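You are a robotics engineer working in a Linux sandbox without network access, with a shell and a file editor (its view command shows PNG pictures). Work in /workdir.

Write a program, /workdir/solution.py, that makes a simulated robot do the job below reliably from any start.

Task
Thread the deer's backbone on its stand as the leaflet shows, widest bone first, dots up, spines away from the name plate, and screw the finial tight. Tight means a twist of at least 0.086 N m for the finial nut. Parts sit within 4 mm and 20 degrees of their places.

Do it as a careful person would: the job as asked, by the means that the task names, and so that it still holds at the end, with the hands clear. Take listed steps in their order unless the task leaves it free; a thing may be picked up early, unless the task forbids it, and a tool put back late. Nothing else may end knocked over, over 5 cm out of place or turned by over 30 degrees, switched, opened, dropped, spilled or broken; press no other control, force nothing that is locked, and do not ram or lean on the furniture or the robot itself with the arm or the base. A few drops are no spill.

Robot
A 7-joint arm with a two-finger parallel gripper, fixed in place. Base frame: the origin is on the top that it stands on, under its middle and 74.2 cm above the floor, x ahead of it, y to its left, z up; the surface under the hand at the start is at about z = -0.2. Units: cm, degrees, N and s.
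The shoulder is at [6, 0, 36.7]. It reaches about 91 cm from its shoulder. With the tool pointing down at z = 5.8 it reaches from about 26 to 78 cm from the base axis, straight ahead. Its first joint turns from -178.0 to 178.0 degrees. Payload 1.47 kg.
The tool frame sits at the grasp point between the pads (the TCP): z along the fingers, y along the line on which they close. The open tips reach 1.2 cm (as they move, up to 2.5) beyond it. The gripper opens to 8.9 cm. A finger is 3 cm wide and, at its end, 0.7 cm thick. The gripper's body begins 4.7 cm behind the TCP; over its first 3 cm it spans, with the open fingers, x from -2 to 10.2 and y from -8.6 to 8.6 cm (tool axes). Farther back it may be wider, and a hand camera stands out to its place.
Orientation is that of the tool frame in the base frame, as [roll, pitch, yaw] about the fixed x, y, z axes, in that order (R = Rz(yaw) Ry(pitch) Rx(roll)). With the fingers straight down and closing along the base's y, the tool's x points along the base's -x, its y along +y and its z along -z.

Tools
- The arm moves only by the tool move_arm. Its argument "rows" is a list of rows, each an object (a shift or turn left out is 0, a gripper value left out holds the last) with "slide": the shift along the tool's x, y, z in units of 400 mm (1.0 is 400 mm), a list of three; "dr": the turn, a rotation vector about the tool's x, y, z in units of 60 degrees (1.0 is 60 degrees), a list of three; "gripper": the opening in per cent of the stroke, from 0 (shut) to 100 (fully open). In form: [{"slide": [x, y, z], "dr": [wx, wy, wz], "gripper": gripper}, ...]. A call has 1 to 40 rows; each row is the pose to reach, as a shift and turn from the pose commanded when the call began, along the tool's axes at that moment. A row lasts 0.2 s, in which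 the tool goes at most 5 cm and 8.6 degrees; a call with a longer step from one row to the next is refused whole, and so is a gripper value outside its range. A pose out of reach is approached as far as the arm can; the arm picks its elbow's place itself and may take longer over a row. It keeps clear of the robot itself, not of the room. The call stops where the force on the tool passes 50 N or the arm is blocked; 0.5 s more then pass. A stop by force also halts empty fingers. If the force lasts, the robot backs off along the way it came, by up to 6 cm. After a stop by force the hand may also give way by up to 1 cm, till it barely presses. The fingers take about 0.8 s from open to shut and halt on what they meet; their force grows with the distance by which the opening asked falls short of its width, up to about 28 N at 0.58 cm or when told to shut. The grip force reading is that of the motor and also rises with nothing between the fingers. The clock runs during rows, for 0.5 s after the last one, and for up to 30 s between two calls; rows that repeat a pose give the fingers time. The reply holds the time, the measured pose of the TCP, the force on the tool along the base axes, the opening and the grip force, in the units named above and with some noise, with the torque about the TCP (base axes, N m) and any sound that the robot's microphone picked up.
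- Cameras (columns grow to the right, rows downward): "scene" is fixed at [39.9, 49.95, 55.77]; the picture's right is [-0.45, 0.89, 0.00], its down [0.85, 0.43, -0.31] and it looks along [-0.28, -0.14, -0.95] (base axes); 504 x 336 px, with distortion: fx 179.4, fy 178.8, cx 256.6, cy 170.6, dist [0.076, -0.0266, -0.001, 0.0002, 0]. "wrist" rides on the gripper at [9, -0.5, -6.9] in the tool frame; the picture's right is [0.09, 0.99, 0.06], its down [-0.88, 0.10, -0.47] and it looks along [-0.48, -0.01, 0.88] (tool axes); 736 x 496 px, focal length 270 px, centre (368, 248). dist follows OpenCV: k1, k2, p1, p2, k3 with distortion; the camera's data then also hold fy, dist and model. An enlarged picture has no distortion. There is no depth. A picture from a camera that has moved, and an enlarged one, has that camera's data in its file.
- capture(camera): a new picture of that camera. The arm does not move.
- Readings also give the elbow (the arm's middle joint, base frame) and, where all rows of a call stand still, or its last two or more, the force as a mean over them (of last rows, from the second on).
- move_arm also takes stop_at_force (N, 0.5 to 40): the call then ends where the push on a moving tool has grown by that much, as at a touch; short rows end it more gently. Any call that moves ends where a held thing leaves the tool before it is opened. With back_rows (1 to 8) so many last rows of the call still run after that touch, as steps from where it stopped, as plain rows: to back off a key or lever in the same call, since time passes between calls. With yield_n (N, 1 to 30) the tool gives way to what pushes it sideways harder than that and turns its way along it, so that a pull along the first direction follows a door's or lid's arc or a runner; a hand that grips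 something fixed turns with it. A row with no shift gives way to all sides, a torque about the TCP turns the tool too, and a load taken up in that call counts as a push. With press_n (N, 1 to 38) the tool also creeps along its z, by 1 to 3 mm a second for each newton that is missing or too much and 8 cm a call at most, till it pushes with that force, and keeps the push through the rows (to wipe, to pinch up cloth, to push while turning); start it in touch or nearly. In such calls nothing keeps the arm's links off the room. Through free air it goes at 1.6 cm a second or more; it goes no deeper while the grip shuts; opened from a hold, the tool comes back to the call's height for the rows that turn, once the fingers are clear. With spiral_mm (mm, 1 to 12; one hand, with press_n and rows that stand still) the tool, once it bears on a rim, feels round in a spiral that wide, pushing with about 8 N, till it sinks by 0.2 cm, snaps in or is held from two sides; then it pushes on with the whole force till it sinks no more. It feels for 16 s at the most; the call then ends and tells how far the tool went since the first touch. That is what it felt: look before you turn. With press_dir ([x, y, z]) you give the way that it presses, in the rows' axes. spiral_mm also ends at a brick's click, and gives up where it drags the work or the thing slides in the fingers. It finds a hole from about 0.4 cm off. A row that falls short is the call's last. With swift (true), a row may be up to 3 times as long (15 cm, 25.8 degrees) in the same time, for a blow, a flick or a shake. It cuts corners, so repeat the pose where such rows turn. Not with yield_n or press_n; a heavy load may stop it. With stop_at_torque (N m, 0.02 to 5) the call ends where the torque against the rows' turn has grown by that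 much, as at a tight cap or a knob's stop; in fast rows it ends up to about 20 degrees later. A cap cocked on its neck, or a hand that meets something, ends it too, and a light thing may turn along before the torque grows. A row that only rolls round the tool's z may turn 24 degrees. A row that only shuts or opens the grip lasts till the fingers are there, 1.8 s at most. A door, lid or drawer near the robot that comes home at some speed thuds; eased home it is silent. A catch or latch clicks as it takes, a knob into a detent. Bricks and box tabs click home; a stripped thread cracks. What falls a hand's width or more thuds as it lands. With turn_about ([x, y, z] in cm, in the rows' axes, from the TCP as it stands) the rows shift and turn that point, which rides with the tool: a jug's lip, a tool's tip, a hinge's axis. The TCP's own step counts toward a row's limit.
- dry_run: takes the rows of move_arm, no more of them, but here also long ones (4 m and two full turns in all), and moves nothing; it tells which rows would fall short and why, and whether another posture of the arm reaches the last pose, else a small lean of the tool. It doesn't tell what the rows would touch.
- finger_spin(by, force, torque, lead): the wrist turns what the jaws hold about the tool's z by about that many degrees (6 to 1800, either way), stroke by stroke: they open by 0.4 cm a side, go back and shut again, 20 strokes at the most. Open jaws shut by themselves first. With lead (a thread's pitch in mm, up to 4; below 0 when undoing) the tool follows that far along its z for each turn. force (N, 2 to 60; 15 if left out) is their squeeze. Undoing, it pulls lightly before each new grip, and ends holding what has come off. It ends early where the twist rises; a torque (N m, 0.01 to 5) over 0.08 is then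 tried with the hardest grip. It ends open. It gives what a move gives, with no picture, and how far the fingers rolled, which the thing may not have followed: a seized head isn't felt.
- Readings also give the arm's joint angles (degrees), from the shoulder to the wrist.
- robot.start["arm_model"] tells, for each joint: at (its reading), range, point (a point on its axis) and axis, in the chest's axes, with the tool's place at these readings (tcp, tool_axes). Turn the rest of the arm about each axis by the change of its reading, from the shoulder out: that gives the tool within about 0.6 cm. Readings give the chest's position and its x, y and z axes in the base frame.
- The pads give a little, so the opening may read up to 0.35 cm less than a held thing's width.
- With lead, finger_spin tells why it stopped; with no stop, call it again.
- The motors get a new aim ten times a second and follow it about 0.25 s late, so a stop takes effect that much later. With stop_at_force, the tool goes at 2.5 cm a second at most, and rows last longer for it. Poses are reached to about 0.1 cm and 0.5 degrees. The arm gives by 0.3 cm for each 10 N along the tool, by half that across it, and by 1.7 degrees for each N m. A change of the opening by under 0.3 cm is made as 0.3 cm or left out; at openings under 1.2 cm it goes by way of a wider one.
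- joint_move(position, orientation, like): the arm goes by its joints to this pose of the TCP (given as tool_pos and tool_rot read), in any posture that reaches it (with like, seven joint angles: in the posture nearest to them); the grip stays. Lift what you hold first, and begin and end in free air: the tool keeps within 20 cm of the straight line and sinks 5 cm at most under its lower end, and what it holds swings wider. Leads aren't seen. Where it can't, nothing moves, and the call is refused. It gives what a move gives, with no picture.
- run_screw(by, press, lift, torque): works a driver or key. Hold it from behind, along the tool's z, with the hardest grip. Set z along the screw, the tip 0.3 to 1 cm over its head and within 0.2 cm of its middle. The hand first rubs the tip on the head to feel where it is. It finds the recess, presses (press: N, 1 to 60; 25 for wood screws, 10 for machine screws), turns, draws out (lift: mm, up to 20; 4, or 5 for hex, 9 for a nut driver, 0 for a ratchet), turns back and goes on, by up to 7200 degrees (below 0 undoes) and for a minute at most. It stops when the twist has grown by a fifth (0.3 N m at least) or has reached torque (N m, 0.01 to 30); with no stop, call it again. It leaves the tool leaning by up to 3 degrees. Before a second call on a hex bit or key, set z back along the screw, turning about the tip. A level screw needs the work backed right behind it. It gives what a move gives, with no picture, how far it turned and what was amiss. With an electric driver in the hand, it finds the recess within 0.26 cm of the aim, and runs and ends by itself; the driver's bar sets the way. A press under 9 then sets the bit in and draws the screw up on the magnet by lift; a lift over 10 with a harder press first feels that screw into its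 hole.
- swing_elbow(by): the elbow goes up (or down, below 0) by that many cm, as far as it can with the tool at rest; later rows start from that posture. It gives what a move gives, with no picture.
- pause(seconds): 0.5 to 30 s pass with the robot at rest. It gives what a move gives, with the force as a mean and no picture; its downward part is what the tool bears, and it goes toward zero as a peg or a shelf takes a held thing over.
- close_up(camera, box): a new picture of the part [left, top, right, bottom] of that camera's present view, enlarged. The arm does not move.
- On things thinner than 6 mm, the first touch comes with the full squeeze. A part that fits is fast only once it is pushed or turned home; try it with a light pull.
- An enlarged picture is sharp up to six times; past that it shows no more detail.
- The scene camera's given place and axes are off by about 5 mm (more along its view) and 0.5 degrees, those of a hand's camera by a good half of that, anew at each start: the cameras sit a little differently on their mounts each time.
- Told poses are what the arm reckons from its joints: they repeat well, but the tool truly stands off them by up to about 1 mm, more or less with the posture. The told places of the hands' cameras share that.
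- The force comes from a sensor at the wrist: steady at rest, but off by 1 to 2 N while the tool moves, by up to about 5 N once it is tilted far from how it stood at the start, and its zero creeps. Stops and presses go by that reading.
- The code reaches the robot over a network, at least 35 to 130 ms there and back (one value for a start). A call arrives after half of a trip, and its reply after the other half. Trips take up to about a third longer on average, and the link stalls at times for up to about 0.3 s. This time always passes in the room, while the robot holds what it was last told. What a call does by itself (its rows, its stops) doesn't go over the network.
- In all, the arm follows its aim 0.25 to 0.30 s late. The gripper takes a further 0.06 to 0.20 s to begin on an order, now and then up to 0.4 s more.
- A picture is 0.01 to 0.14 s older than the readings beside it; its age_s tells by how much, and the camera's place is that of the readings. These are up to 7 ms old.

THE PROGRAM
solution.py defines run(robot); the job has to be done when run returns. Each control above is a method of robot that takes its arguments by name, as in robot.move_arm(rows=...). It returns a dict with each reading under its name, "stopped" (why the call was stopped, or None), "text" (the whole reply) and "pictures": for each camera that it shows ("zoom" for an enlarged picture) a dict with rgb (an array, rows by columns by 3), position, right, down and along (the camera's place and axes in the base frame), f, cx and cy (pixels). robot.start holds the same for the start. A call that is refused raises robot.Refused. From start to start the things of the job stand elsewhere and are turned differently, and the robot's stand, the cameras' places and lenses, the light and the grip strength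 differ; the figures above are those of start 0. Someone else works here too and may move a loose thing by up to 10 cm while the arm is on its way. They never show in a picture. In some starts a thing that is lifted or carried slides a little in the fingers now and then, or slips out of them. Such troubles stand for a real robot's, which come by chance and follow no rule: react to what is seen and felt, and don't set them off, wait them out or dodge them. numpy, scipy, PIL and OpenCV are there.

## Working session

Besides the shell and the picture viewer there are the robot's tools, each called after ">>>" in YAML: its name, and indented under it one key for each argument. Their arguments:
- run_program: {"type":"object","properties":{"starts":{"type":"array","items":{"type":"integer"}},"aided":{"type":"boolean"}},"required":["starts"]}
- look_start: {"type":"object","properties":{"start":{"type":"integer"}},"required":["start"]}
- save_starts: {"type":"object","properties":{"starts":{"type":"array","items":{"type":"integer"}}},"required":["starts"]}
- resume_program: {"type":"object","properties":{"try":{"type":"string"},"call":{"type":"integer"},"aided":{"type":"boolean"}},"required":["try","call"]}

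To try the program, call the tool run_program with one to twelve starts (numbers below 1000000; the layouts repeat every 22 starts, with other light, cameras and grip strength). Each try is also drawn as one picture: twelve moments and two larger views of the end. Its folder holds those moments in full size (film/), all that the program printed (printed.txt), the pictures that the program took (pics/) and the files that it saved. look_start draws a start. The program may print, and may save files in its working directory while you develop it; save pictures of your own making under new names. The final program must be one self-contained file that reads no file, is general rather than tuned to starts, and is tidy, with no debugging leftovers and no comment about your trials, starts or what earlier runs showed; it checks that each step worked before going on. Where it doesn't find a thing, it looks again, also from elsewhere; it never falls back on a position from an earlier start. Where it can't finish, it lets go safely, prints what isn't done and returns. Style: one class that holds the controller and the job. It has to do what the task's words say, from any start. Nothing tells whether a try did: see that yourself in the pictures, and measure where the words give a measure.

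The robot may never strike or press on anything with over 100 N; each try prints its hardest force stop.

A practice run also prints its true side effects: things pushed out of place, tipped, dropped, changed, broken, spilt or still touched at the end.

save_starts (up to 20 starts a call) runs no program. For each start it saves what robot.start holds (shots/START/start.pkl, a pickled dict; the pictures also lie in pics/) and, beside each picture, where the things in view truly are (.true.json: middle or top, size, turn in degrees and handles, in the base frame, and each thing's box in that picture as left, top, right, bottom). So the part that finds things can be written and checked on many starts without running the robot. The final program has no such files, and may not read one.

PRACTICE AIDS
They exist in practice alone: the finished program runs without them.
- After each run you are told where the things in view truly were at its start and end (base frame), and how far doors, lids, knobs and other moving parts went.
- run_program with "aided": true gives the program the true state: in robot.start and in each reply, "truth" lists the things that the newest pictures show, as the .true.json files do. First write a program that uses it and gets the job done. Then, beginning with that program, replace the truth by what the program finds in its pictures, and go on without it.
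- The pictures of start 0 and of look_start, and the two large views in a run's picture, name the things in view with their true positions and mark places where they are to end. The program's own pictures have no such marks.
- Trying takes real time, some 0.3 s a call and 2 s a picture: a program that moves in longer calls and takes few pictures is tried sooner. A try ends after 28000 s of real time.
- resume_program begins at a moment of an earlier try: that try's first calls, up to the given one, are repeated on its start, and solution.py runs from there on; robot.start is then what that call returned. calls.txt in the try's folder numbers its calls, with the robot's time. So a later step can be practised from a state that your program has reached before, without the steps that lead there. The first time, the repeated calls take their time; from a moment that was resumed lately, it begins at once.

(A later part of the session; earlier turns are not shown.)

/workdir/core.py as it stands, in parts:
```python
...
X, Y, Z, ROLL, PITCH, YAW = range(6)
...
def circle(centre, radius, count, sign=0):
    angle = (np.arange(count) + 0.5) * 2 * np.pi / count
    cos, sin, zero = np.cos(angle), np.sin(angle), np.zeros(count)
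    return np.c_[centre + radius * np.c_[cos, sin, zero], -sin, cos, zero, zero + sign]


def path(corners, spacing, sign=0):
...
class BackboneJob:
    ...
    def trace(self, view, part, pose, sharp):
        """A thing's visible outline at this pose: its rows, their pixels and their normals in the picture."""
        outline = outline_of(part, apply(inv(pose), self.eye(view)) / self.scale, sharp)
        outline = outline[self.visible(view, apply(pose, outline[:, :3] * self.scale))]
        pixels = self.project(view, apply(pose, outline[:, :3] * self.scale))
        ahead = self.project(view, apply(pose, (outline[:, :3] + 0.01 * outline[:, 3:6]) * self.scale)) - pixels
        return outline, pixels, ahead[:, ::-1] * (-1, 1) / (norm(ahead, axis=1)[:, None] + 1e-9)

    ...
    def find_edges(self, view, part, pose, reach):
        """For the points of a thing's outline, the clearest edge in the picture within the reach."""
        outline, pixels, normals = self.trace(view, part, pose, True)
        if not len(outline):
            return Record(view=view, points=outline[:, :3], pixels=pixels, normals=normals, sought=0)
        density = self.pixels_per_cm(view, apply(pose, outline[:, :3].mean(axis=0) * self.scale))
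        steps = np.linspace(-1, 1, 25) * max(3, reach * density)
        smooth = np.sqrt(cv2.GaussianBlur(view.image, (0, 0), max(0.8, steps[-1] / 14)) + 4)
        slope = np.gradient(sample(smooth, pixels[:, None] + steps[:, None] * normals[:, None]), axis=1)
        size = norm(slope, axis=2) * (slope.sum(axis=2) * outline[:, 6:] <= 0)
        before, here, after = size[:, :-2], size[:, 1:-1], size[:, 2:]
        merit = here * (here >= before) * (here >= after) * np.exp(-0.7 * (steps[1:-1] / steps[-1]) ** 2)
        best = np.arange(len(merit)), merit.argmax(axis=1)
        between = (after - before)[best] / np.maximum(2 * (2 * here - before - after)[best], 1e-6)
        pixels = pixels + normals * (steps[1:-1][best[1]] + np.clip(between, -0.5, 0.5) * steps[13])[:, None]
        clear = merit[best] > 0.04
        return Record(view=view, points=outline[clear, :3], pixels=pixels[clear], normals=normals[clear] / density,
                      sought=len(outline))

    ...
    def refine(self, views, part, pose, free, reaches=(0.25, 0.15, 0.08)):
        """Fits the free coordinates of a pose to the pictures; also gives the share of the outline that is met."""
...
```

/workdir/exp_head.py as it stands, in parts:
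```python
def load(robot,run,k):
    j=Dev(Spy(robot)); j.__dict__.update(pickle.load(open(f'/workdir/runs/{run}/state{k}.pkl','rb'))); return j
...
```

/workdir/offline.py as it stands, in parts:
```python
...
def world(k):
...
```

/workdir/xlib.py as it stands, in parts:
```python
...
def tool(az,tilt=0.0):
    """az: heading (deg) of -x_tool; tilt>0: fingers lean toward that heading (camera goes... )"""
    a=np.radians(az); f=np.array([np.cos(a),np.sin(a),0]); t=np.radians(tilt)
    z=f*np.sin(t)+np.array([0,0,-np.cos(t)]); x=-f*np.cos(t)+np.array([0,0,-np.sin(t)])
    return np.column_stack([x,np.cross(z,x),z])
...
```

View /workdir/v/a.png

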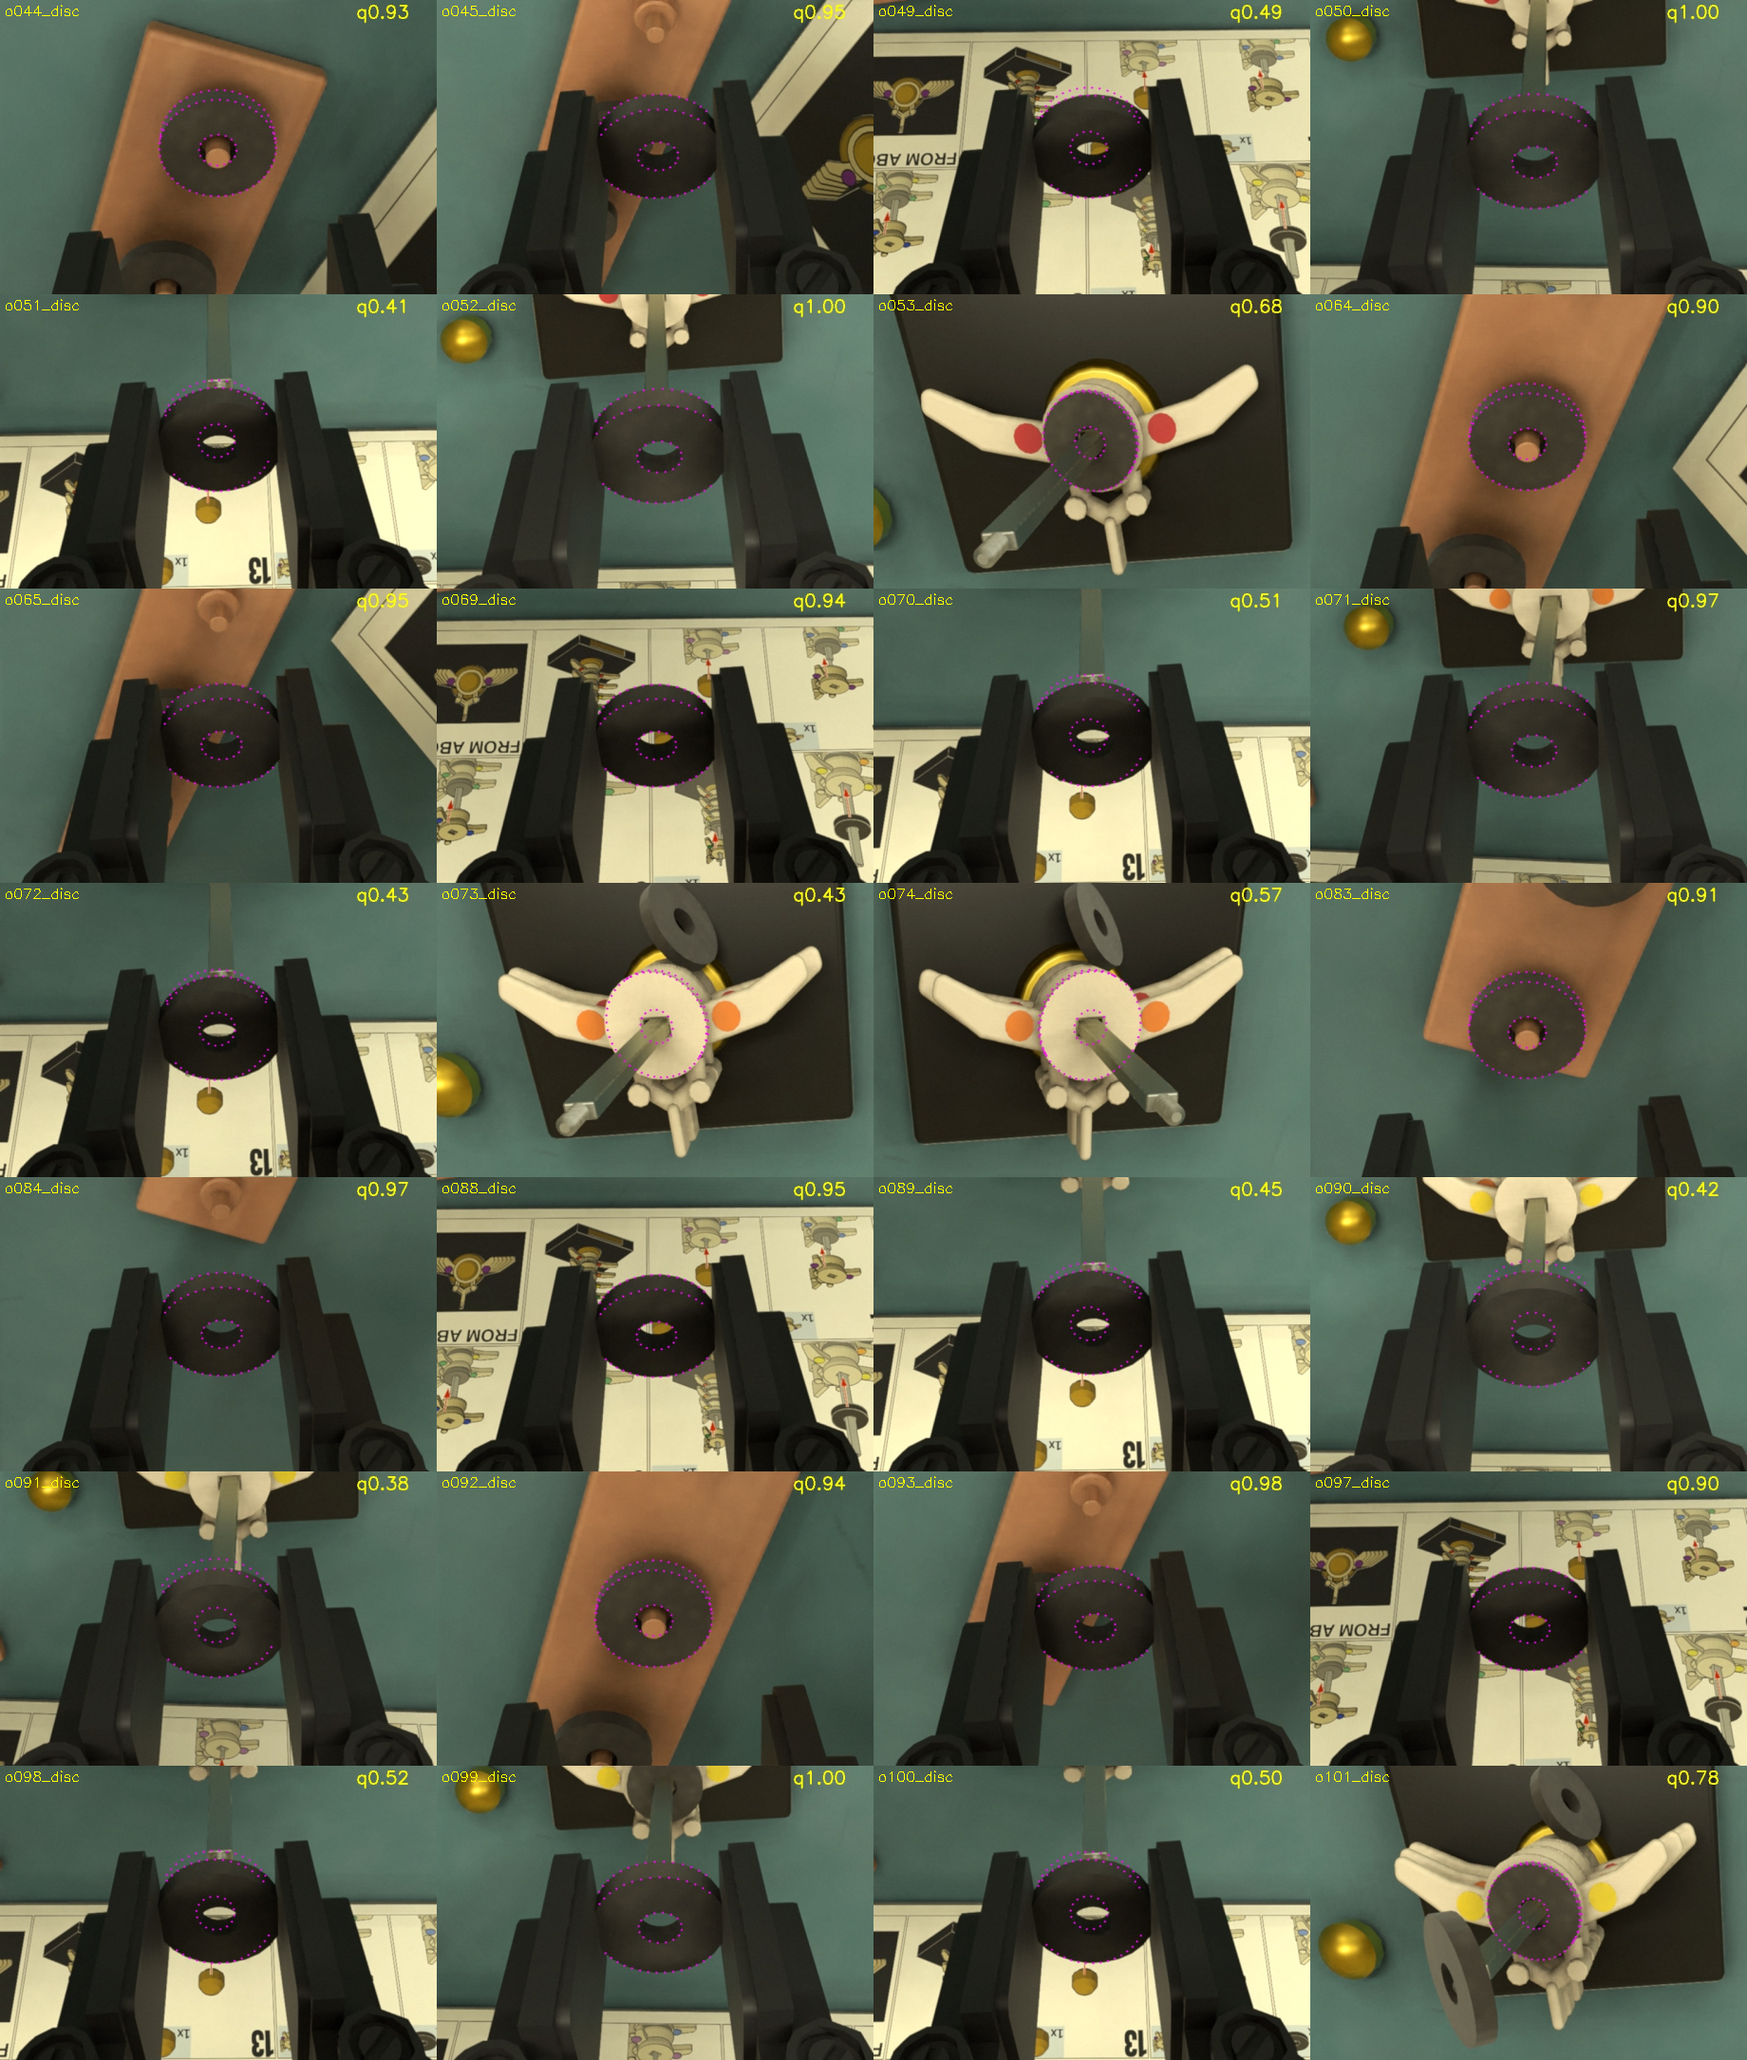

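```bash
cd /workdir && ls runs/013_start14/pics | head -8; ls runs/013_start14/pics | wc -l; cp -r runs/013_start14 keep/; cat > vl.py <<'EOF'
from offline import *
import glob,os
np.set_printoptions(precision=2,suppress=True,linewidth=200)
def views(run):
    d=(glob.glob(f'keep/{run}_*')+glob.glob(f'runs/{run}_*'))[0]; out={}
    files={int(os.path.basename(f).split('_')[0]):f for f in sorted(glob.glob(d+'/pics/*.png')) if 'scene' not in f}
    order=[files[k] for k in sorted(files) if k>0]
    with open(d+'/views.pkl','rb') as f:
        while True:
            try: m=pickle.load(f)
            except EOFError: break
            m['file']=order[m['pic']-1] if m['pic']<=len(order) else None; out[m['pic']]=m
    return out
J=world(0); J.loose=[]
def use(m):
    J.mount,J.told_mount,J.scale,J.table=m['mount'],m['told'],m['scale'],m['table']
    if m['stand']: J.stand.pose,J.stand.load=m['stand']
    return Record(image=np.float32(cv2.imread(m['file'])[...,::-1]),tool=m['tool'],f=m['f'],centre=m['centre'],opening=m['opening'])
def overlay(v,part,pose,text='',sharp=False):
    im=np.uint8(255*(v.image[...,::-1]/255)**0.7).copy()
    for p in J.trace(v,part,pose,sharp)[1]: cv2.circle(im,tuple(int(a) for a in np.round(p*8)),10,(255,0,255),-1,cv2.LINE_AA,3)
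    cv2.putText(im,text,(10,30),0,.9,(0,255,255),2); return im
def sheet(ims,cols,w,name='v/a.png'):
    ims=[cv2.resize(i,(w,w*496//736),interpolation=cv2.INTER_AREA) for i in ims]
    while len(ims)%cols: ims.append(ims[0]*0)
    cv2.imwrite(name,np.vstack([np.hstack(ims[i:i+cols]) for i in range(0,len(ims),cols)]))
EOF
sed -i 's/smooth = np.sqrt(cv2.GaussianBlur(view.image, (0, 0), max(0.8, steps\[-1\] \/ 14)) + 4)/smooth = TRANS(view.image, max(0.8, steps[-1] \/ 14))/' core.py
cat > t2.py <<'EOF'
from vl import *
V=views('013'); print(V[45]['file'],V[45]['n'],len(V))
G=lambda im,s: cv2.GaussianBlur(im,(0,0),s)
for name,T in (('sqrt(blur)',lambda im,s:np.sqrt(G(im,s)+4)),('plain',lambda im,s:G(im,s)/12),('lin',lambda im,s:G((im/255)**2.2*200,s))):
    core.TRANS=T; print(name)
    for first,pics in ((45,(45,49,50,51,52)),(65,(65,69,70,71,72))):
        kind,rank,ih=V[first]['held']; part=Record(kind=kind,rank=rank)
        for p in pics:
            v=use(V[p]); o=[]
            for free in ((X,Y),(X,Y,Z,ROLL,PITCH)):
                pose,q=J.refine([v],part,v.tool@ih,free,(0.15,0.08,0.05)); h=inv(v.tool)@pose; o+=[(h-ih)[:3,3],np.degrees(h[:2,2]),'q%.2f'%q]
            print('  ',p,*o)
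EOF
python3 t2.py
```

```text
000_scene.json
000_scene.png
000_wrist.json
000_wrist.png
001_wrist.json
001_wrist.png
003_wrist.json
003_wrist.png
250
keep/013_start14/pics/101_zoom.png 86 122
sqrt(blur)
   45 [-0.04  0.04  0.  ] [-0.1 -0. ] q0.95 [-0.03  0.04 -0.01] [-0.2  -0.01] q0.95
   49 [-0.07  0.04  0.  ] [-0.1 -0. ] q0.90 [-0.16  0.04  0.08] [ 0.45 -0.33] q0.95
   50 [-0.08  0.04  0.  ] [-0.1 -0. ] q1.00 [-0.1   0.04  0.02] [ 0.06 -0.07] q1.00
   51 [-0.08  0.04  0.  ] [-0.1 -0. ] q0.93 [-0.15  0.04  0.07] [ 0.12 -0.  ] q0.95
   52 [-0.08  0.04  0.  ] [-0.1 -0. ] q1.00 [-0.13  0.04  0.05] [0.06 0.14] q1.00
   65 [-0.05  0.04 -0.  ] [-0.  -0.1] q0.97 [-0.05  0.04  0.  ] [-0.24 -0.11] q0.95
   69 [-0.11  0.04 -0.  ] [ 0.  -0.1] q0.90 [-0.21  0.04  0.1 ] [ 0.35 -0.55] q0.94
   70 [-0.11  0.05 -0.  ] [ 0.  -0.1] q0.90 [-0.2   0.04  0.09] [ 0.25 -0.28] q0.94
   71 [-0.11  0.05 -0.  ] [ 0.  -0.1] q0.97 [-0.17  0.04  0.06] [ 0.26 -0.38] q0.98
   72 [-0.11  0.04 -0.  ] [-0.  -0.1] q0.87 [-0.22  0.04  0.1 ] [ 0.25 -0.37] q0.94
plain
   45 [-0.04  0.04  0.  ] [-0.1 -0. ] q0.95 [-0.03  0.04 -0.02] [-0.1  -0.02] q0.95
   49 [-0.07  0.04  0.  ] [-0.1 -0. ] q0.92 [-0.11  0.04  0.04] [ 0.18 -0.23] q0.92
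   50 [-0.08  0.04  0.  ] [-0.1 -0. ] q1.00 [-0.09  0.04  0.01] [ 0.06 -0.1 ] q1.00
   51 [-0.08  0.04  0.  ] [-0.1 -0. ] q0.95 [-0.12  0.04  0.04] [0.02 0.06] q0.95
   52 [-0.08  0.04  0.  ] [-0.1 -0. ] q1.00 [-0.11  0.04  0.03] [-0.06  0.17] q1.00
   65 [-0.05  0.04 -0.  ] [-0.  -0.1] q0.95 [-0.05  0.04 -0.  ] [-0.17 -0.06] q0.95
   69 [-0.11  0.05 -0.  ] [ 0.  -0.1] q0.92 [-0.17  0.04  0.06] [ 0.19 -0.41] q0.94
   70 [-0.11  0.05 -0.  ] [ 0.  -0.1] q0.97 [-0.17  0.04  0.05] [ 0.07 -0.23] q0.95
   71 [-0.11  0.05 -0.  ] [ 0.  -0.1] q0.98 [-0.16  0.04  0.05] [ 0.22 -0.38] q1.00
   72 [-0.11  0.05 -0.  ] [-0.  -0.1] q0.89 [-0.2   0.04  0.08] [ 0.16 -0.41] q0.92
lin
   45 [-0.04  0.04  0.  ] [-0.1 -0. ] q0.95 [ 0.    0.04 -0.04] [-0.24  0.14] q0.94
   49 [-0.08  0.04  0.  ] [-0.1 -0. ] q0.89 [-0.08  0.04 -0.  ] [ 0.02 -0.  ] q0.85
   50 [-0.08  0.04  0.  ] [-0.1 -0. ] q1.00 [-0.09  0.04  0.  ] [ 0.06 -0.05] q1.00
   51 [-0.08  0.04  0.  ] [-0.1 -0. ] q0.97 [-0.09  0.04  0.01] [0.04 0.1 ] q0.98
   52 [-0.08  0.04  0.  ] [-0.1 -0. ] q1.00 [-0.1   0.04  0.02] [0.01 0.12] q1.00
   65 [-0.05  0.04 -0.  ] [-0.  -0.1] q0.95 [-0.03  0.04 -0.02] [-0.22 -0.09] q0.95
   69 [-0.11  0.05 -0.  ] [ 0.  -0.1] q0.95 [-0.14  0.04  0.03] [ 0.22 -0.3 ] q0.95
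   70 [-0.11  0.05 -0.  ] [ 0.  -0.1] q0.95 [-0.15  0.04  0.03] [ 0.23 -0.24] q0.95
   71 [-0.11  0.05 -0.  ] [ 0.  -0.1] q0.98 [-0.15  0.05  0.03] [ 0.21 -0.41] q1.00
   72 [-0.12  0.05 -0.  ] [-0.  -0.1] q0.89 [-0.13  0.05  0.02] [-0.06 -0.3 ] q0.89
```

```bash
cd /workdir && ls && wc -l core.py dev.py && sed -n 1,420p core.py
```

```text
build.sh
c1.py
core.py
dev.py
draw.py
ed.py
exp.py
exp_head.py
f1.py
f2.py
fit0.py
g1.py
keep
layouts.pkl
m.py
m2.py
offline.py
ortho.py
pics
runs
shots
solution.py
start0
t1.py
t2.py
tile.py
tr.sh
v
vl.py
xlib.py
 1113 core.py
   78 dev.py
 1191 total
"""Threads the deer's backbone on its stand and screws the finial tight.

Units are cm, degrees and N. A pose is a 4 x 4 matrix. A part's frame has its origin in the middle
of its underside and z along its hole. A bone's y points along its spine, the stand's y away from
its name plate. The shapes below are nominal: the kit's scale is measured at each start.

An outline has a row for each point on an edge: position, tangent, and 1 if the picture is known to
be brighter on the tangent's left, -1 if darker, else 0.
"""
from functools import lru_cache
from itertools import islice, product
from types import SimpleNamespace as Record

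import cv2
import numpy as np
from numpy.linalg import inv, norm
from scipy.optimize import least_squares
from scipy.spatial.transform import Rotation

BONES = 6
HEIGHT = {"bone": 1.9, "disc": 0.5, "nut": 2.2, "stand": 2.0}
RADIUS = {"bone": 5.6, "disc": 1.5, "nut": 1.25, "stand": 8.2}
PEG_SEAT = 1.7
FELT_SQUEEZE = 0.07
COLLAR_TOP, ROD_SHOULDER, ROD_TIP = 2.8, 16.7, 18.0
THREAD_LEAD_MM = 0.7
TIGHT_NM = 0.086

STROKE = 8.88
FINGER_TIP = 2.5
FINGER_HALF_WIDTH = 1.5
SHOULDER = np.array([6.0, 0.0])
LEANS = (0, 10, 18, 26, 34, 42)

CELL = 0.25
GROUND = np.stack(np.meshgrid(np.arange(-30, 110, CELL), np.arange(-95, 95, CELL)), axis=-1)
X, Y, Z, ROLL, PITCH, YAW = range(6)


# ---------------------------------------------------------------- geometry

def frame(at=(0, 0, 0), turn=(0, 0, 0)):
    """The pose with this origin and rotation vector."""
    pose = np.eye(4)
    pose[:3, :3] = cv2.Rodrigues(np.radians(np.asarray(turn, float)))[0]
    pose[:3, 3] = at
    return pose


def hand_frame(at, heading, lean=0):
    """Fingers down and camera side toward the heading; a lean swings the fingers that way."""
    return frame(at, (0, 0, heading)) @ frame(turn=(0, -lean, 0)) @ frame(turn=(180, 0, 0))


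def corner_frame(at, heading, lean, behind):
    """The hand frame that has the fingers' lowest corners so far behind this point."""
    corner = np.subtract(at, (*behind * toward(heading), 0))
    return hand_frame(corner, heading, lean) @ frame((FINGER_HALF_WIDTH, 0, -FINGER_TIP))


def finger_span(lean, rise):
    """From where to where a leaning finger reaches ahead of its lowest corner, so far above that."""
    cos, sin = toward(lean + 1e-6)
    return -rise * sin / cos, np.minimum(rise * cos / sin, (2 * FINGER_HALF_WIDTH - rise * sin) / cos)


def raised(pose, by):
    return frame((0, 0, by)) @ pose


def apply(pose, points):
    return np.asarray(points) @ pose[:3, :3].T + pose[:3, 3]


def turn_of(pose):
    return Rotation.from_matrix(pose[:3, :3]).as_rotvec(degrees=True)


def heading_of(vector):
    return np.degrees(np.arctan2(vector[1], vector[0]))


def toward(heading):
    return np.array([np.cos(np.radians(heading)), np.sin(np.radians(heading))])


def tilt_of(pose):
    return np.degrees(np.arccos(np.clip(pose[2, 2], -1, 1)))


def apart(a, b):
    """The level distance between two poses."""
    return norm(a[:2, 3] - b[:2, 3])


def box_distance(points, low, high):
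    beyond = np.maximum(np.subtract(low, points), np.subtract(points, high))
    return norm(np.maximum(beyond, 0), axis=-1) + np.minimum(beyond.max(axis=-1), 0)


def pillar_distance(points, at, radius, top):
    beyond = np.c_[norm(points[:, :2] - at, axis=1) - radius, points[:, 2] - top]
    return norm(np.maximum(beyond, 0), axis=1) + np.minimum(beyond.max(axis=1), 0)


# ---------------------------------------------------------------- shapes of the kit

def circle(centre, radius, count, sign=0):
    angle = (np.arange(count) + 0.5) * 2 * np.pi / count
    cos, sin, zero = np.cos(angle), np.sin(angle), np.zeros(count)
    return np.c_[centre + radius * np.c_[cos, sin, zero], -sin, cos, zero, zero + sign]


def path(corners, spacing, sign=0):
    corners = np.asarray(corners, float)
    legs = np.diff(corners, axis=0)
    ends = np.r_[0, np.cumsum(norm(legs, axis=1))]
    along = np.arange(spacing / 2, ends[-1], spacing)
    leg = np.searchsorted(ends, along) - 1
    tangent = legs[leg] / norm(legs[leg], axis=1)[:, None]
    return np.c_[corners[leg] + tangent * (along - ends[leg])[:, None], tangent, 0 * along + sign]


def rectangle(x, y, z):
    return np.array([(x, -y, z), (x, y, z), (-x, y, z), (-x, -y, z), (x, -y, z)])


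def lathe(profile, at=(0, 0), count=48):
    """Points on a turned shape with these (radius, height) steps."""
    return np.vstack([circle((*at, z), radius, count)[:, :3] for radius, z in profile])


def silhouette(points, eye, spacing, sign=0):
    """The outline of a convex shape as seen from the eye."""
    rays = points - eye
    along = rays.mean(axis=0) / norm(rays.mean(axis=0))
    right = np.cross(along, np.eye(3)[np.argmin(abs(along))])
    flat = np.c_[rays @ right, rays @ np.cross(right, along)] / (rays @ along)[:, None]
    hull = cv2.convexHull(np.float32(1000 * flat), returnPoints=False).ravel()
    return path(points[np.r_[hull, hull[0]]], spacing, sign)


def facing(rim, eye):
    """The part of a rim round the z axis that is turned to the eye."""
    return rim[rim[:, :2] @ eye[:2] > (rim[:, :2] ** 2).sum(axis=1)]


def wing(rank, side, z):
    widest = np.array([(1.62, -.57), (3.32, -.9), (5.31, -1.77), (5.53, -1.1), (3.9, .18), (1.57, .74)])
    narrowest = np.array([(1.63, -.6), (2.15, -1.05), (2.86, -1.6), (3.06, -1.05), (2.5, -.1), (1.58, .62)])
    corners = widest + (narrowest - widest) * rank / (BONES - 1)
    return np.c_[corners * (side, 1), np.full(len(corners), z)][::side]


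def spine_end(rank):
    return 4.63 - 0.14 * rank


def spine(rank, z):
    return [(0.2, 2.8, z), (0.2, spine_end(rank), z), (-0.2, spine_end(rank), z), (-0.2, 2.8, z)]


BONE_DOTS = np.vstack([circle((side * 2.26, -0.1, 1.267), 0.48, 14) for side in (1, -1)])
BONE_FACE = np.vstack([circle((0, 0, 1.9), 1.654, 48, 1), path(rectangle(0.394, 0.247, 1.817), 0.13, -1),
                       *(circle((side * 1.061, 2.215, 1.642), 0.37, 10, 1) for side in (1, -1))])
BOARD_SIDES = np.vstack([path([(-6, side, 0.75 - PEG_SEAT), (6, side, 0.75 - PEG_SEAT)], 0.2) for side in (2.5, -2.5)])
DISC_SOLID = lathe([(1.5, 0), (1.5, 0.25), (1.5, 0.5)])
NUT_SOLID = lathe([(0.8, 0), (1.25, 0.3), (1.25, 0.65), (1.25, 1.0), (1.25, 1.4), (0.85, 1.95), (0.25, 2.2)])
BASE_SOLID = np.vstack([lathe([(0.25, 0.2), (0.25, 1.75), (0.18, 1.93), (0.01, 2.0)], corner[:2], 12)
                        for corner in rectangle(6.25, 4.75, 0)[:4]])
ROD_SOLID = np.vstack([rectangle(0.345, 0.195, z)[:4] for z in (COLLAR_TOP, ROD_SHOULDER)])
STUD_SOLID = lathe([(0.2, ROD_SHOULDER), (0.2, ROD_TIP - 0.17), (0.1, ROD_TIP)])


@lru_cache(None)
def bone_limbs(rank):
    return np.vstack([path(corners, 0.3, 1) for corners in (wing(rank, 1, 1.1), wing(rank, -1, 1.1), spine(rank, 1.45))])


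@lru_cache(None)
def solid_of(kind, rank):
    """Points on a part's surface."""
    if kind != "bone":
        return DISC_SOLID if kind == "disc" else NUT_SOLID
    levels = np.linspace(0.3, 1.6, 7)
    body = lathe([(1.65, 0), (1.65, 0.15), (1.65, 0.3), (1.4, 0.95), (1.65, 1.6), (1.65, 1.75), (1.65, 1.9)])
    posts = [lathe([(0.37, z) for z in levels], (side * 1.06, 2.2), 12) for side in (1, -1)]
    edges = [spine(rank, z) for z in levels] + [wing(rank, side, z) for side in (1, -1) for z in (0.75, 1, 1.2)]
    edges += [[(1.2, 1.2, z), (1.2, 2.3, z), (0, 2.95, z), (-1.2, 2.3, z), (-1.2, 1.2, z)] for z in (0.75, 1.2)]
    return np.vstack([body, *posts, *(path(corners, 0.15)[:, :3] for corners in edges)])


def outline_of(part, eye, sharp):
    """A thing's edges as seen from the eye; with sharp, those alone that serve for exact measuring."""
    if part.kind == "bone":
        return np.vstack([BONE_FACE, BONE_DOTS] + ([] if sharp else [bone_limbs(part.rank)]))
    if part.kind == "disc":
        return np.vstack([silhouette(DISC_SOLID, eye, 0.2), facing(circle((0, 0, 0.5), 1.5, 48), eye),
                          circle((0, 0, 0.5), 0.48, 16)])
    if part.kind == "board":
        return BOARD_SIDES
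    if part.kind == "nut":
        return np.vstack([silhouette(NUT_SOLID, eye, 0.12), facing(circle((0, 0, 1.4), 1.25, 64), eye)])
    if part.kind == "stand":
        base = silhouette(BASE_SOLID, eye, 0.4)
        return base if part.load else np.vstack([base, circle((0, 0, 2.73), 1.98, 40, 1)])
    stud, rod = silhouette(STUD_SOLID, eye, 0.06), silhouette(ROD_SOLID, eye, 0.12)
    bare = max(COLLAR_TOP + part.load + 0.1, ROD_SHOULDER - 2.5)
    return np.vstack([stud[stud[:, 2] > ROD_SHOULDER + 0.05], rod[rod[:, 2] > bare], circle((0, 0, ROD_TIP), 0.1, 8)])


# ---------------------------------------------------------------- picture helpers

def sample(image, pixels):
    pixels = np.float32(pixels)
    return cv2.remap(image, pixels[..., 0], pixels[..., 1], cv2.INTER_LINEAR, borderMode=cv2.BORDER_REPLICATE)


def edge_maps(image, bins):
    """For each direction, how clearly the picture gets darker that way; then the same for any change."""
    logs = np.log(cv2.GaussianBlur(image, (0, 0), 0.7) + 12)
    across, down = (cv2.Sobel(logs, cv2.CV_32F, *order) / 8 for order in ((1, 0), (0, 1)))
    total = np.sqrt((across ** 2 + down ** 2).sum(axis=2)) + 1e-6
    signed, unsigned = [], []
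    for index in range(bins):
        cos, sin = np.float32(toward(index * 360 / bins))
        slope = cos * across + sin * down
        size = norm(slope, axis=2)
        unsigned.append(size / (size + 0.04) * (size / total) ** 6)
        signed.append(unsigned[-1] * (slope.sum(axis=2) < 0))
    return np.array([(each + cv2.dilate(each, np.ones((3, 3)))) / 2 for each in signed + unsigned])


def ring_mean(mask, inner, outer):
    """For each ground cell, the mean of the mask between two distances from it."""
    steps = np.arange(-round(outer / CELL), round(outer / CELL) + 1) * CELL
    distance = np.hypot(*np.meshgrid(steps, steps))
    kernel = np.float32((distance >= inner) & (distance <= outer))
    return cv2.filter2D(np.float32(mask), -1, kernel / kernel.sum())


def peaks(score, least, spacing, most):
    """The ground places of the highest separate scores."""
    score, found = score.copy(), []
    while len(found) < most and score.max() > least:
        row, column = np.unravel_index(score.argmax(), score.shape)
        found.append(GROUND[row, column])
        cv2.circle(score, (int(column), int(row)), int(spacing / CELL), 0, -1)
    return found


class BackboneJob:
    """The arm's controller and the job. A step that cannot be done raises RuntimeError."""

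    def __init__(self, robot):
        self.robot = robot
        start = robot.start
        self.read(start)
        self.aim = self.tool
        chest = frame(start["chest position"])
        chest[:3, :3] = np.transpose(start["chest axes"])
        model = start["arm_model"]
        tool = frame(model["tcp"])
        tool[:3, :3] = np.transpose(model["tool_axes"])
        self.arm = Record(angles=np.array(model["at"]), limits=np.array(model["range"]), tool=chest @ tool,
                          points=apply(chest, model["point"]), axes=np.array(model["axis"]) @ chest[:3, :3].T)
        self.told_mount = inv(self.tool) @ self.camera_pose(robot.capture(camera="wrist")["pictures"]["wrist"])
        self.mount = self.told_mount
        self.table = -0.5
        self.scale = 1.0
        self.calibrated = False
        self.mat = np.zeros(GROUND.shape[:2], bool)
        self.bare = np.zeros(GROUND.shape[:2], bool)
        self.paper = np.zeros(GROUND.shape[:2], bool)
        self.leaflet = None
        self.stand = None
        self.loose = []
        self.held = None

    # ------------------------------------------------------------ kinematics and room

    def forward(self, angles):
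        """The tool's pose, and a point on each joint's axis and its direction."""
        pose, points, axes = np.eye(4), [], []
        for point, axis, change in zip(self.arm.points, self.arm.axes, angles - self.arm.angles):
            points.append(apply(pose, point))
            axes.append(pose[:3, :3] @ axis)
            joint = frame(turn=axis * change)
            joint[:3, 3] = point - joint[:3, :3] @ point
            pose = pose @ joint
        return pose @ self.arm.tool, np.array(points), np.array(axes)

    def posture(self, goal):
        """Joint angles for a tool pose, with the elbow out to a side if the wrist would reach its limit, or None."""
        out = heading_of(apply(goal, (0, 0, -25))[:2] - SHOULDER)
        for swivel in (0, 60, -60):
            like = np.array([out + swivel, 20, -swivel, 110, 0, 50, 0])
            rest = inv(self.forward(like)[0]) @ goal
            like[6] = heading_of((rest[0, 0] + rest[1, 1], rest[1, 0] - rest[0, 1]))
            angles = self.posture_like(goal, like)
            if angles is not None or not swivel and abs(like[6]) < 150:
                break
        return angles

    def posture_like(self, goal, like):
        """Joint angles for a tool pose that are near these, with the elbow up and away from the limits, or None."""
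        low, high = (self.arm.limits + (5, -5)).T
        low[3] = 27
        angles = np.clip(like, low, high)
        ease = np.array([1, 1, 0.15, 1, 1, 1, 1])
        for _ in range(35):
            pose, points, axes = self.forward(angles)
            error = np.r_[(goal - pose)[:3, 3] / 30, np.radians(turn_of(goal @ inv(pose)))]
            if abs(error).max() < 5e-4:
                return angles if abs(axes[3, 2]) < 0.55 and abs(angles[0]) < 135 else None
            jacobian = np.vstack([np.cross(axes, pose[:3, 3] - points).T / 30, axes.T])
            weights = ease
            for _ in range(2):
                weighted = jacobian * weights
                step = weights * (weighted.T @ np.linalg.solve(weighted @ weighted.T + 1e-4 * np.eye(6), error))
                weights = ease * ~((angles <= low) & (step < 0) | (angles >= high) & (step > 0))
            angles = np.clip(angles + np.degrees(step) * min(1, 0.35 / abs(step).max()), low, high)
        return None

    def spheres(self, angles, opening):
        """Centres and radii of spheres round the forearm, the hand and what it holds."""
        tool, joints, _ = self.forward(angles)
        hand = [(-3.8, 0, -9.8, 2.8), (5.5, 0, -10.5, 1), (0, 0, -16, 4.8), (0, 0, -21, 4.3), (0, 0, -26, 4.6),
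                (*apply(self.mount, (0, 0, -1.2)), 2.2)]
        for side in (1, -1):
            pad = side * (opening / 2 + 0.35)
            hand += [(1.2, pad, 2.2, 0.35), (-1.2, pad, 2.2, 0.35), (0, pad + side * 0.2, 0, 1.6),
                     (0, side * (3.7 + 0.37 * opening), -4, 1.7), (0, side * 2.6, -7, 3.1), (0, side * 1.4, -11.5, 3.7)]
        hand = np.array(hand)
        if self.held:
            surface = solid_of(self.held.kind, self.held.rank)[::12] * self.scale
            hand = np.vstack([hand, np.c_[apply(self.held.in_hand, surface), np.full(len(surface), 0.3)]])
        forearm = joints[5] + np.outer((0, 0.25, 0.5), joints[3] - joints[5])
        return np.vstack([apply(tool, hand[:, :3]), forearm]), np.r_[hand[:, 3], 6, 6, 6.5]

    def clearance(self, angles, opening, target=None):
        """The gap between the hand and all that is known in the room, bar the target."""
        centres, radii = self.spheres(angles, opening)
        gaps = [np.where(radii > 1.65, centres[:, 2] - self.table, np.inf),
                box_distance(centres, (-14, -13.2, 6.5), (13.2, 21.6, 10)),
                pillar_distance(centres, SHOULDER, 5.5, 42), pillar_distance(centres, (-11, 17), 4, 200)]
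        if self.leaflet is not None:
            local = apply(inv(self.leaflet), centres)
            gaps.append(np.maximum(box_distance(local, (-24, 0, -9), (24, 21, 29)), local @ (0, -0.91, 0.41)))
        if self.stand and self.stand is not target:
            local = apply(inv(self.stand.pose), centres) / self.scale
            top = COLLAR_TOP + self.stand.load
            for x, front, back, z in ((6.5, -5, 5, 2), (5.5, -1.8, 0.8, min(top, 9.5)), (4, -1.8, 0.8, top),
                                      (1.7, -2, 2.7, top), (0.3, 0, 4.7, top)):
                gaps.append(self.scale * box_distance(local, (-x, front, -9), (x, back, z)))
            gaps.append(self.scale * pillar_distance(local, (0, 0), 0.8, ROD_TIP))
        for part in self.loose:
            if part is not target and norm(centres - part.pose[:3, 3], axis=1).min() < 16:
                surface = apply(part.pose, solid_of(part.kind, part.rank)[::5] * self.scale)
                gaps.append(norm(centres[:, None] - surface, axis=2).min(axis=1) + 0.7)
        return (np.min(gaps, axis=0) - radii).min()

    # ------------------------------------------------------------ moving

    def read(self, reply):
        self.tool = frame(reply["tool_pos"])
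        self.tool[:3, :3] = Rotation.from_euler("xyz", reply["tool_rot"], degrees=True).as_matrix()
        self.angles = np.array(reply["joint angles"])
        self.opening = reply["grip_width"]
        self.force = np.array(reply["contact_force"])
        return reply

    def glide(self, goal, step=2.5, **stops):
        """Goes straight to the goal by so many cm a row; tells whether nothing stopped it."""
        change = inv(self.aim) @ goal
        shift, turn = change[:3, 3], turn_of(change)
        count = int(min(38, max(norm(shift) / step, norm(turn) / 8))) + 1
        rows = [{"slide": (shift * share / 40).tolist(), "dr": (turn * share / 60).tolist()}
                for share in np.r_[np.arange(1, count + 1) / count, 1]]
        return self.arrive(self.robot.move_arm(rows=rows, **stops), goal)

    def arrive(self, reply, goal):
        """Keeps track of the commanded pose, round which the measured one scatters; tells whether the move ran out."""
        stopped = self.read(reply)["stopped"]
        miss = inv(goal) @ self.tool
        share = 1 if stopped or norm(miss[:3, 3]) > 0.3 or norm(turn_of(miss)) > 1 else 0.2
        self.aim = goal @ frame(share * miss[:3, 3], share * turn_of(miss))
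        return not stopped

    def grip(self, opening):
        row = {"gripper": float(np.clip(100 * opening / STROKE, 0, 100))}
        self.read(self.robot.move_arm(rows=[row, row]))

    def route_clearance(self, route):
        gaps = []
        for start, end in zip([self.angles] + route, route):
            count = 3 + int(max(abs(end - start)[:4].max() / 3, abs(end - start).max() / 10))
            gaps += [self.clearance(angles, self.opening) for angles in np.linspace(start, end, count)[1:]]
        return min(gaps)

    def waypoint(self, pose, like, height):
        """A posture above the pose, at an easy distance from the shoulder."""
        out = pose[:2, 3] - SHOULDER
        above = pose.copy()
        above[:3, 3] = *(SHOULDER + out / norm(out) * np.clip(norm(out), 28, 62)), max(height, pose[2, 3])
        upright = hand_frame(above[:3, 3], heading_of(np.cross((0, 0, 1), pose[:3, 1])))
        found = self.posture_like(above, like)
        return self.posture_like(upright, like) if found is None else found

    def travel(self, goal, angles=None):
        """Goes to the goal by the joints, over whatever is in the way; tells whether it got there."""
        angles = self.posture(goal) if angles is None else angles
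        if angles is None:
            return False
        wanted = min(3.0, 0.8 * min(self.clearance(end, self.opening) for end in (self.angles, angles)))
        routes = [[angles]]
        for height in (14, 26, 37):
            leave, arrive = self.waypoint(self.tool, self.angles, height), self.waypoint(goal, angles, height)
            routes += [via + [angles] for via in ([leave], [arrive], [leave, arrive])
                       if all(each is not None for each in via)]
```

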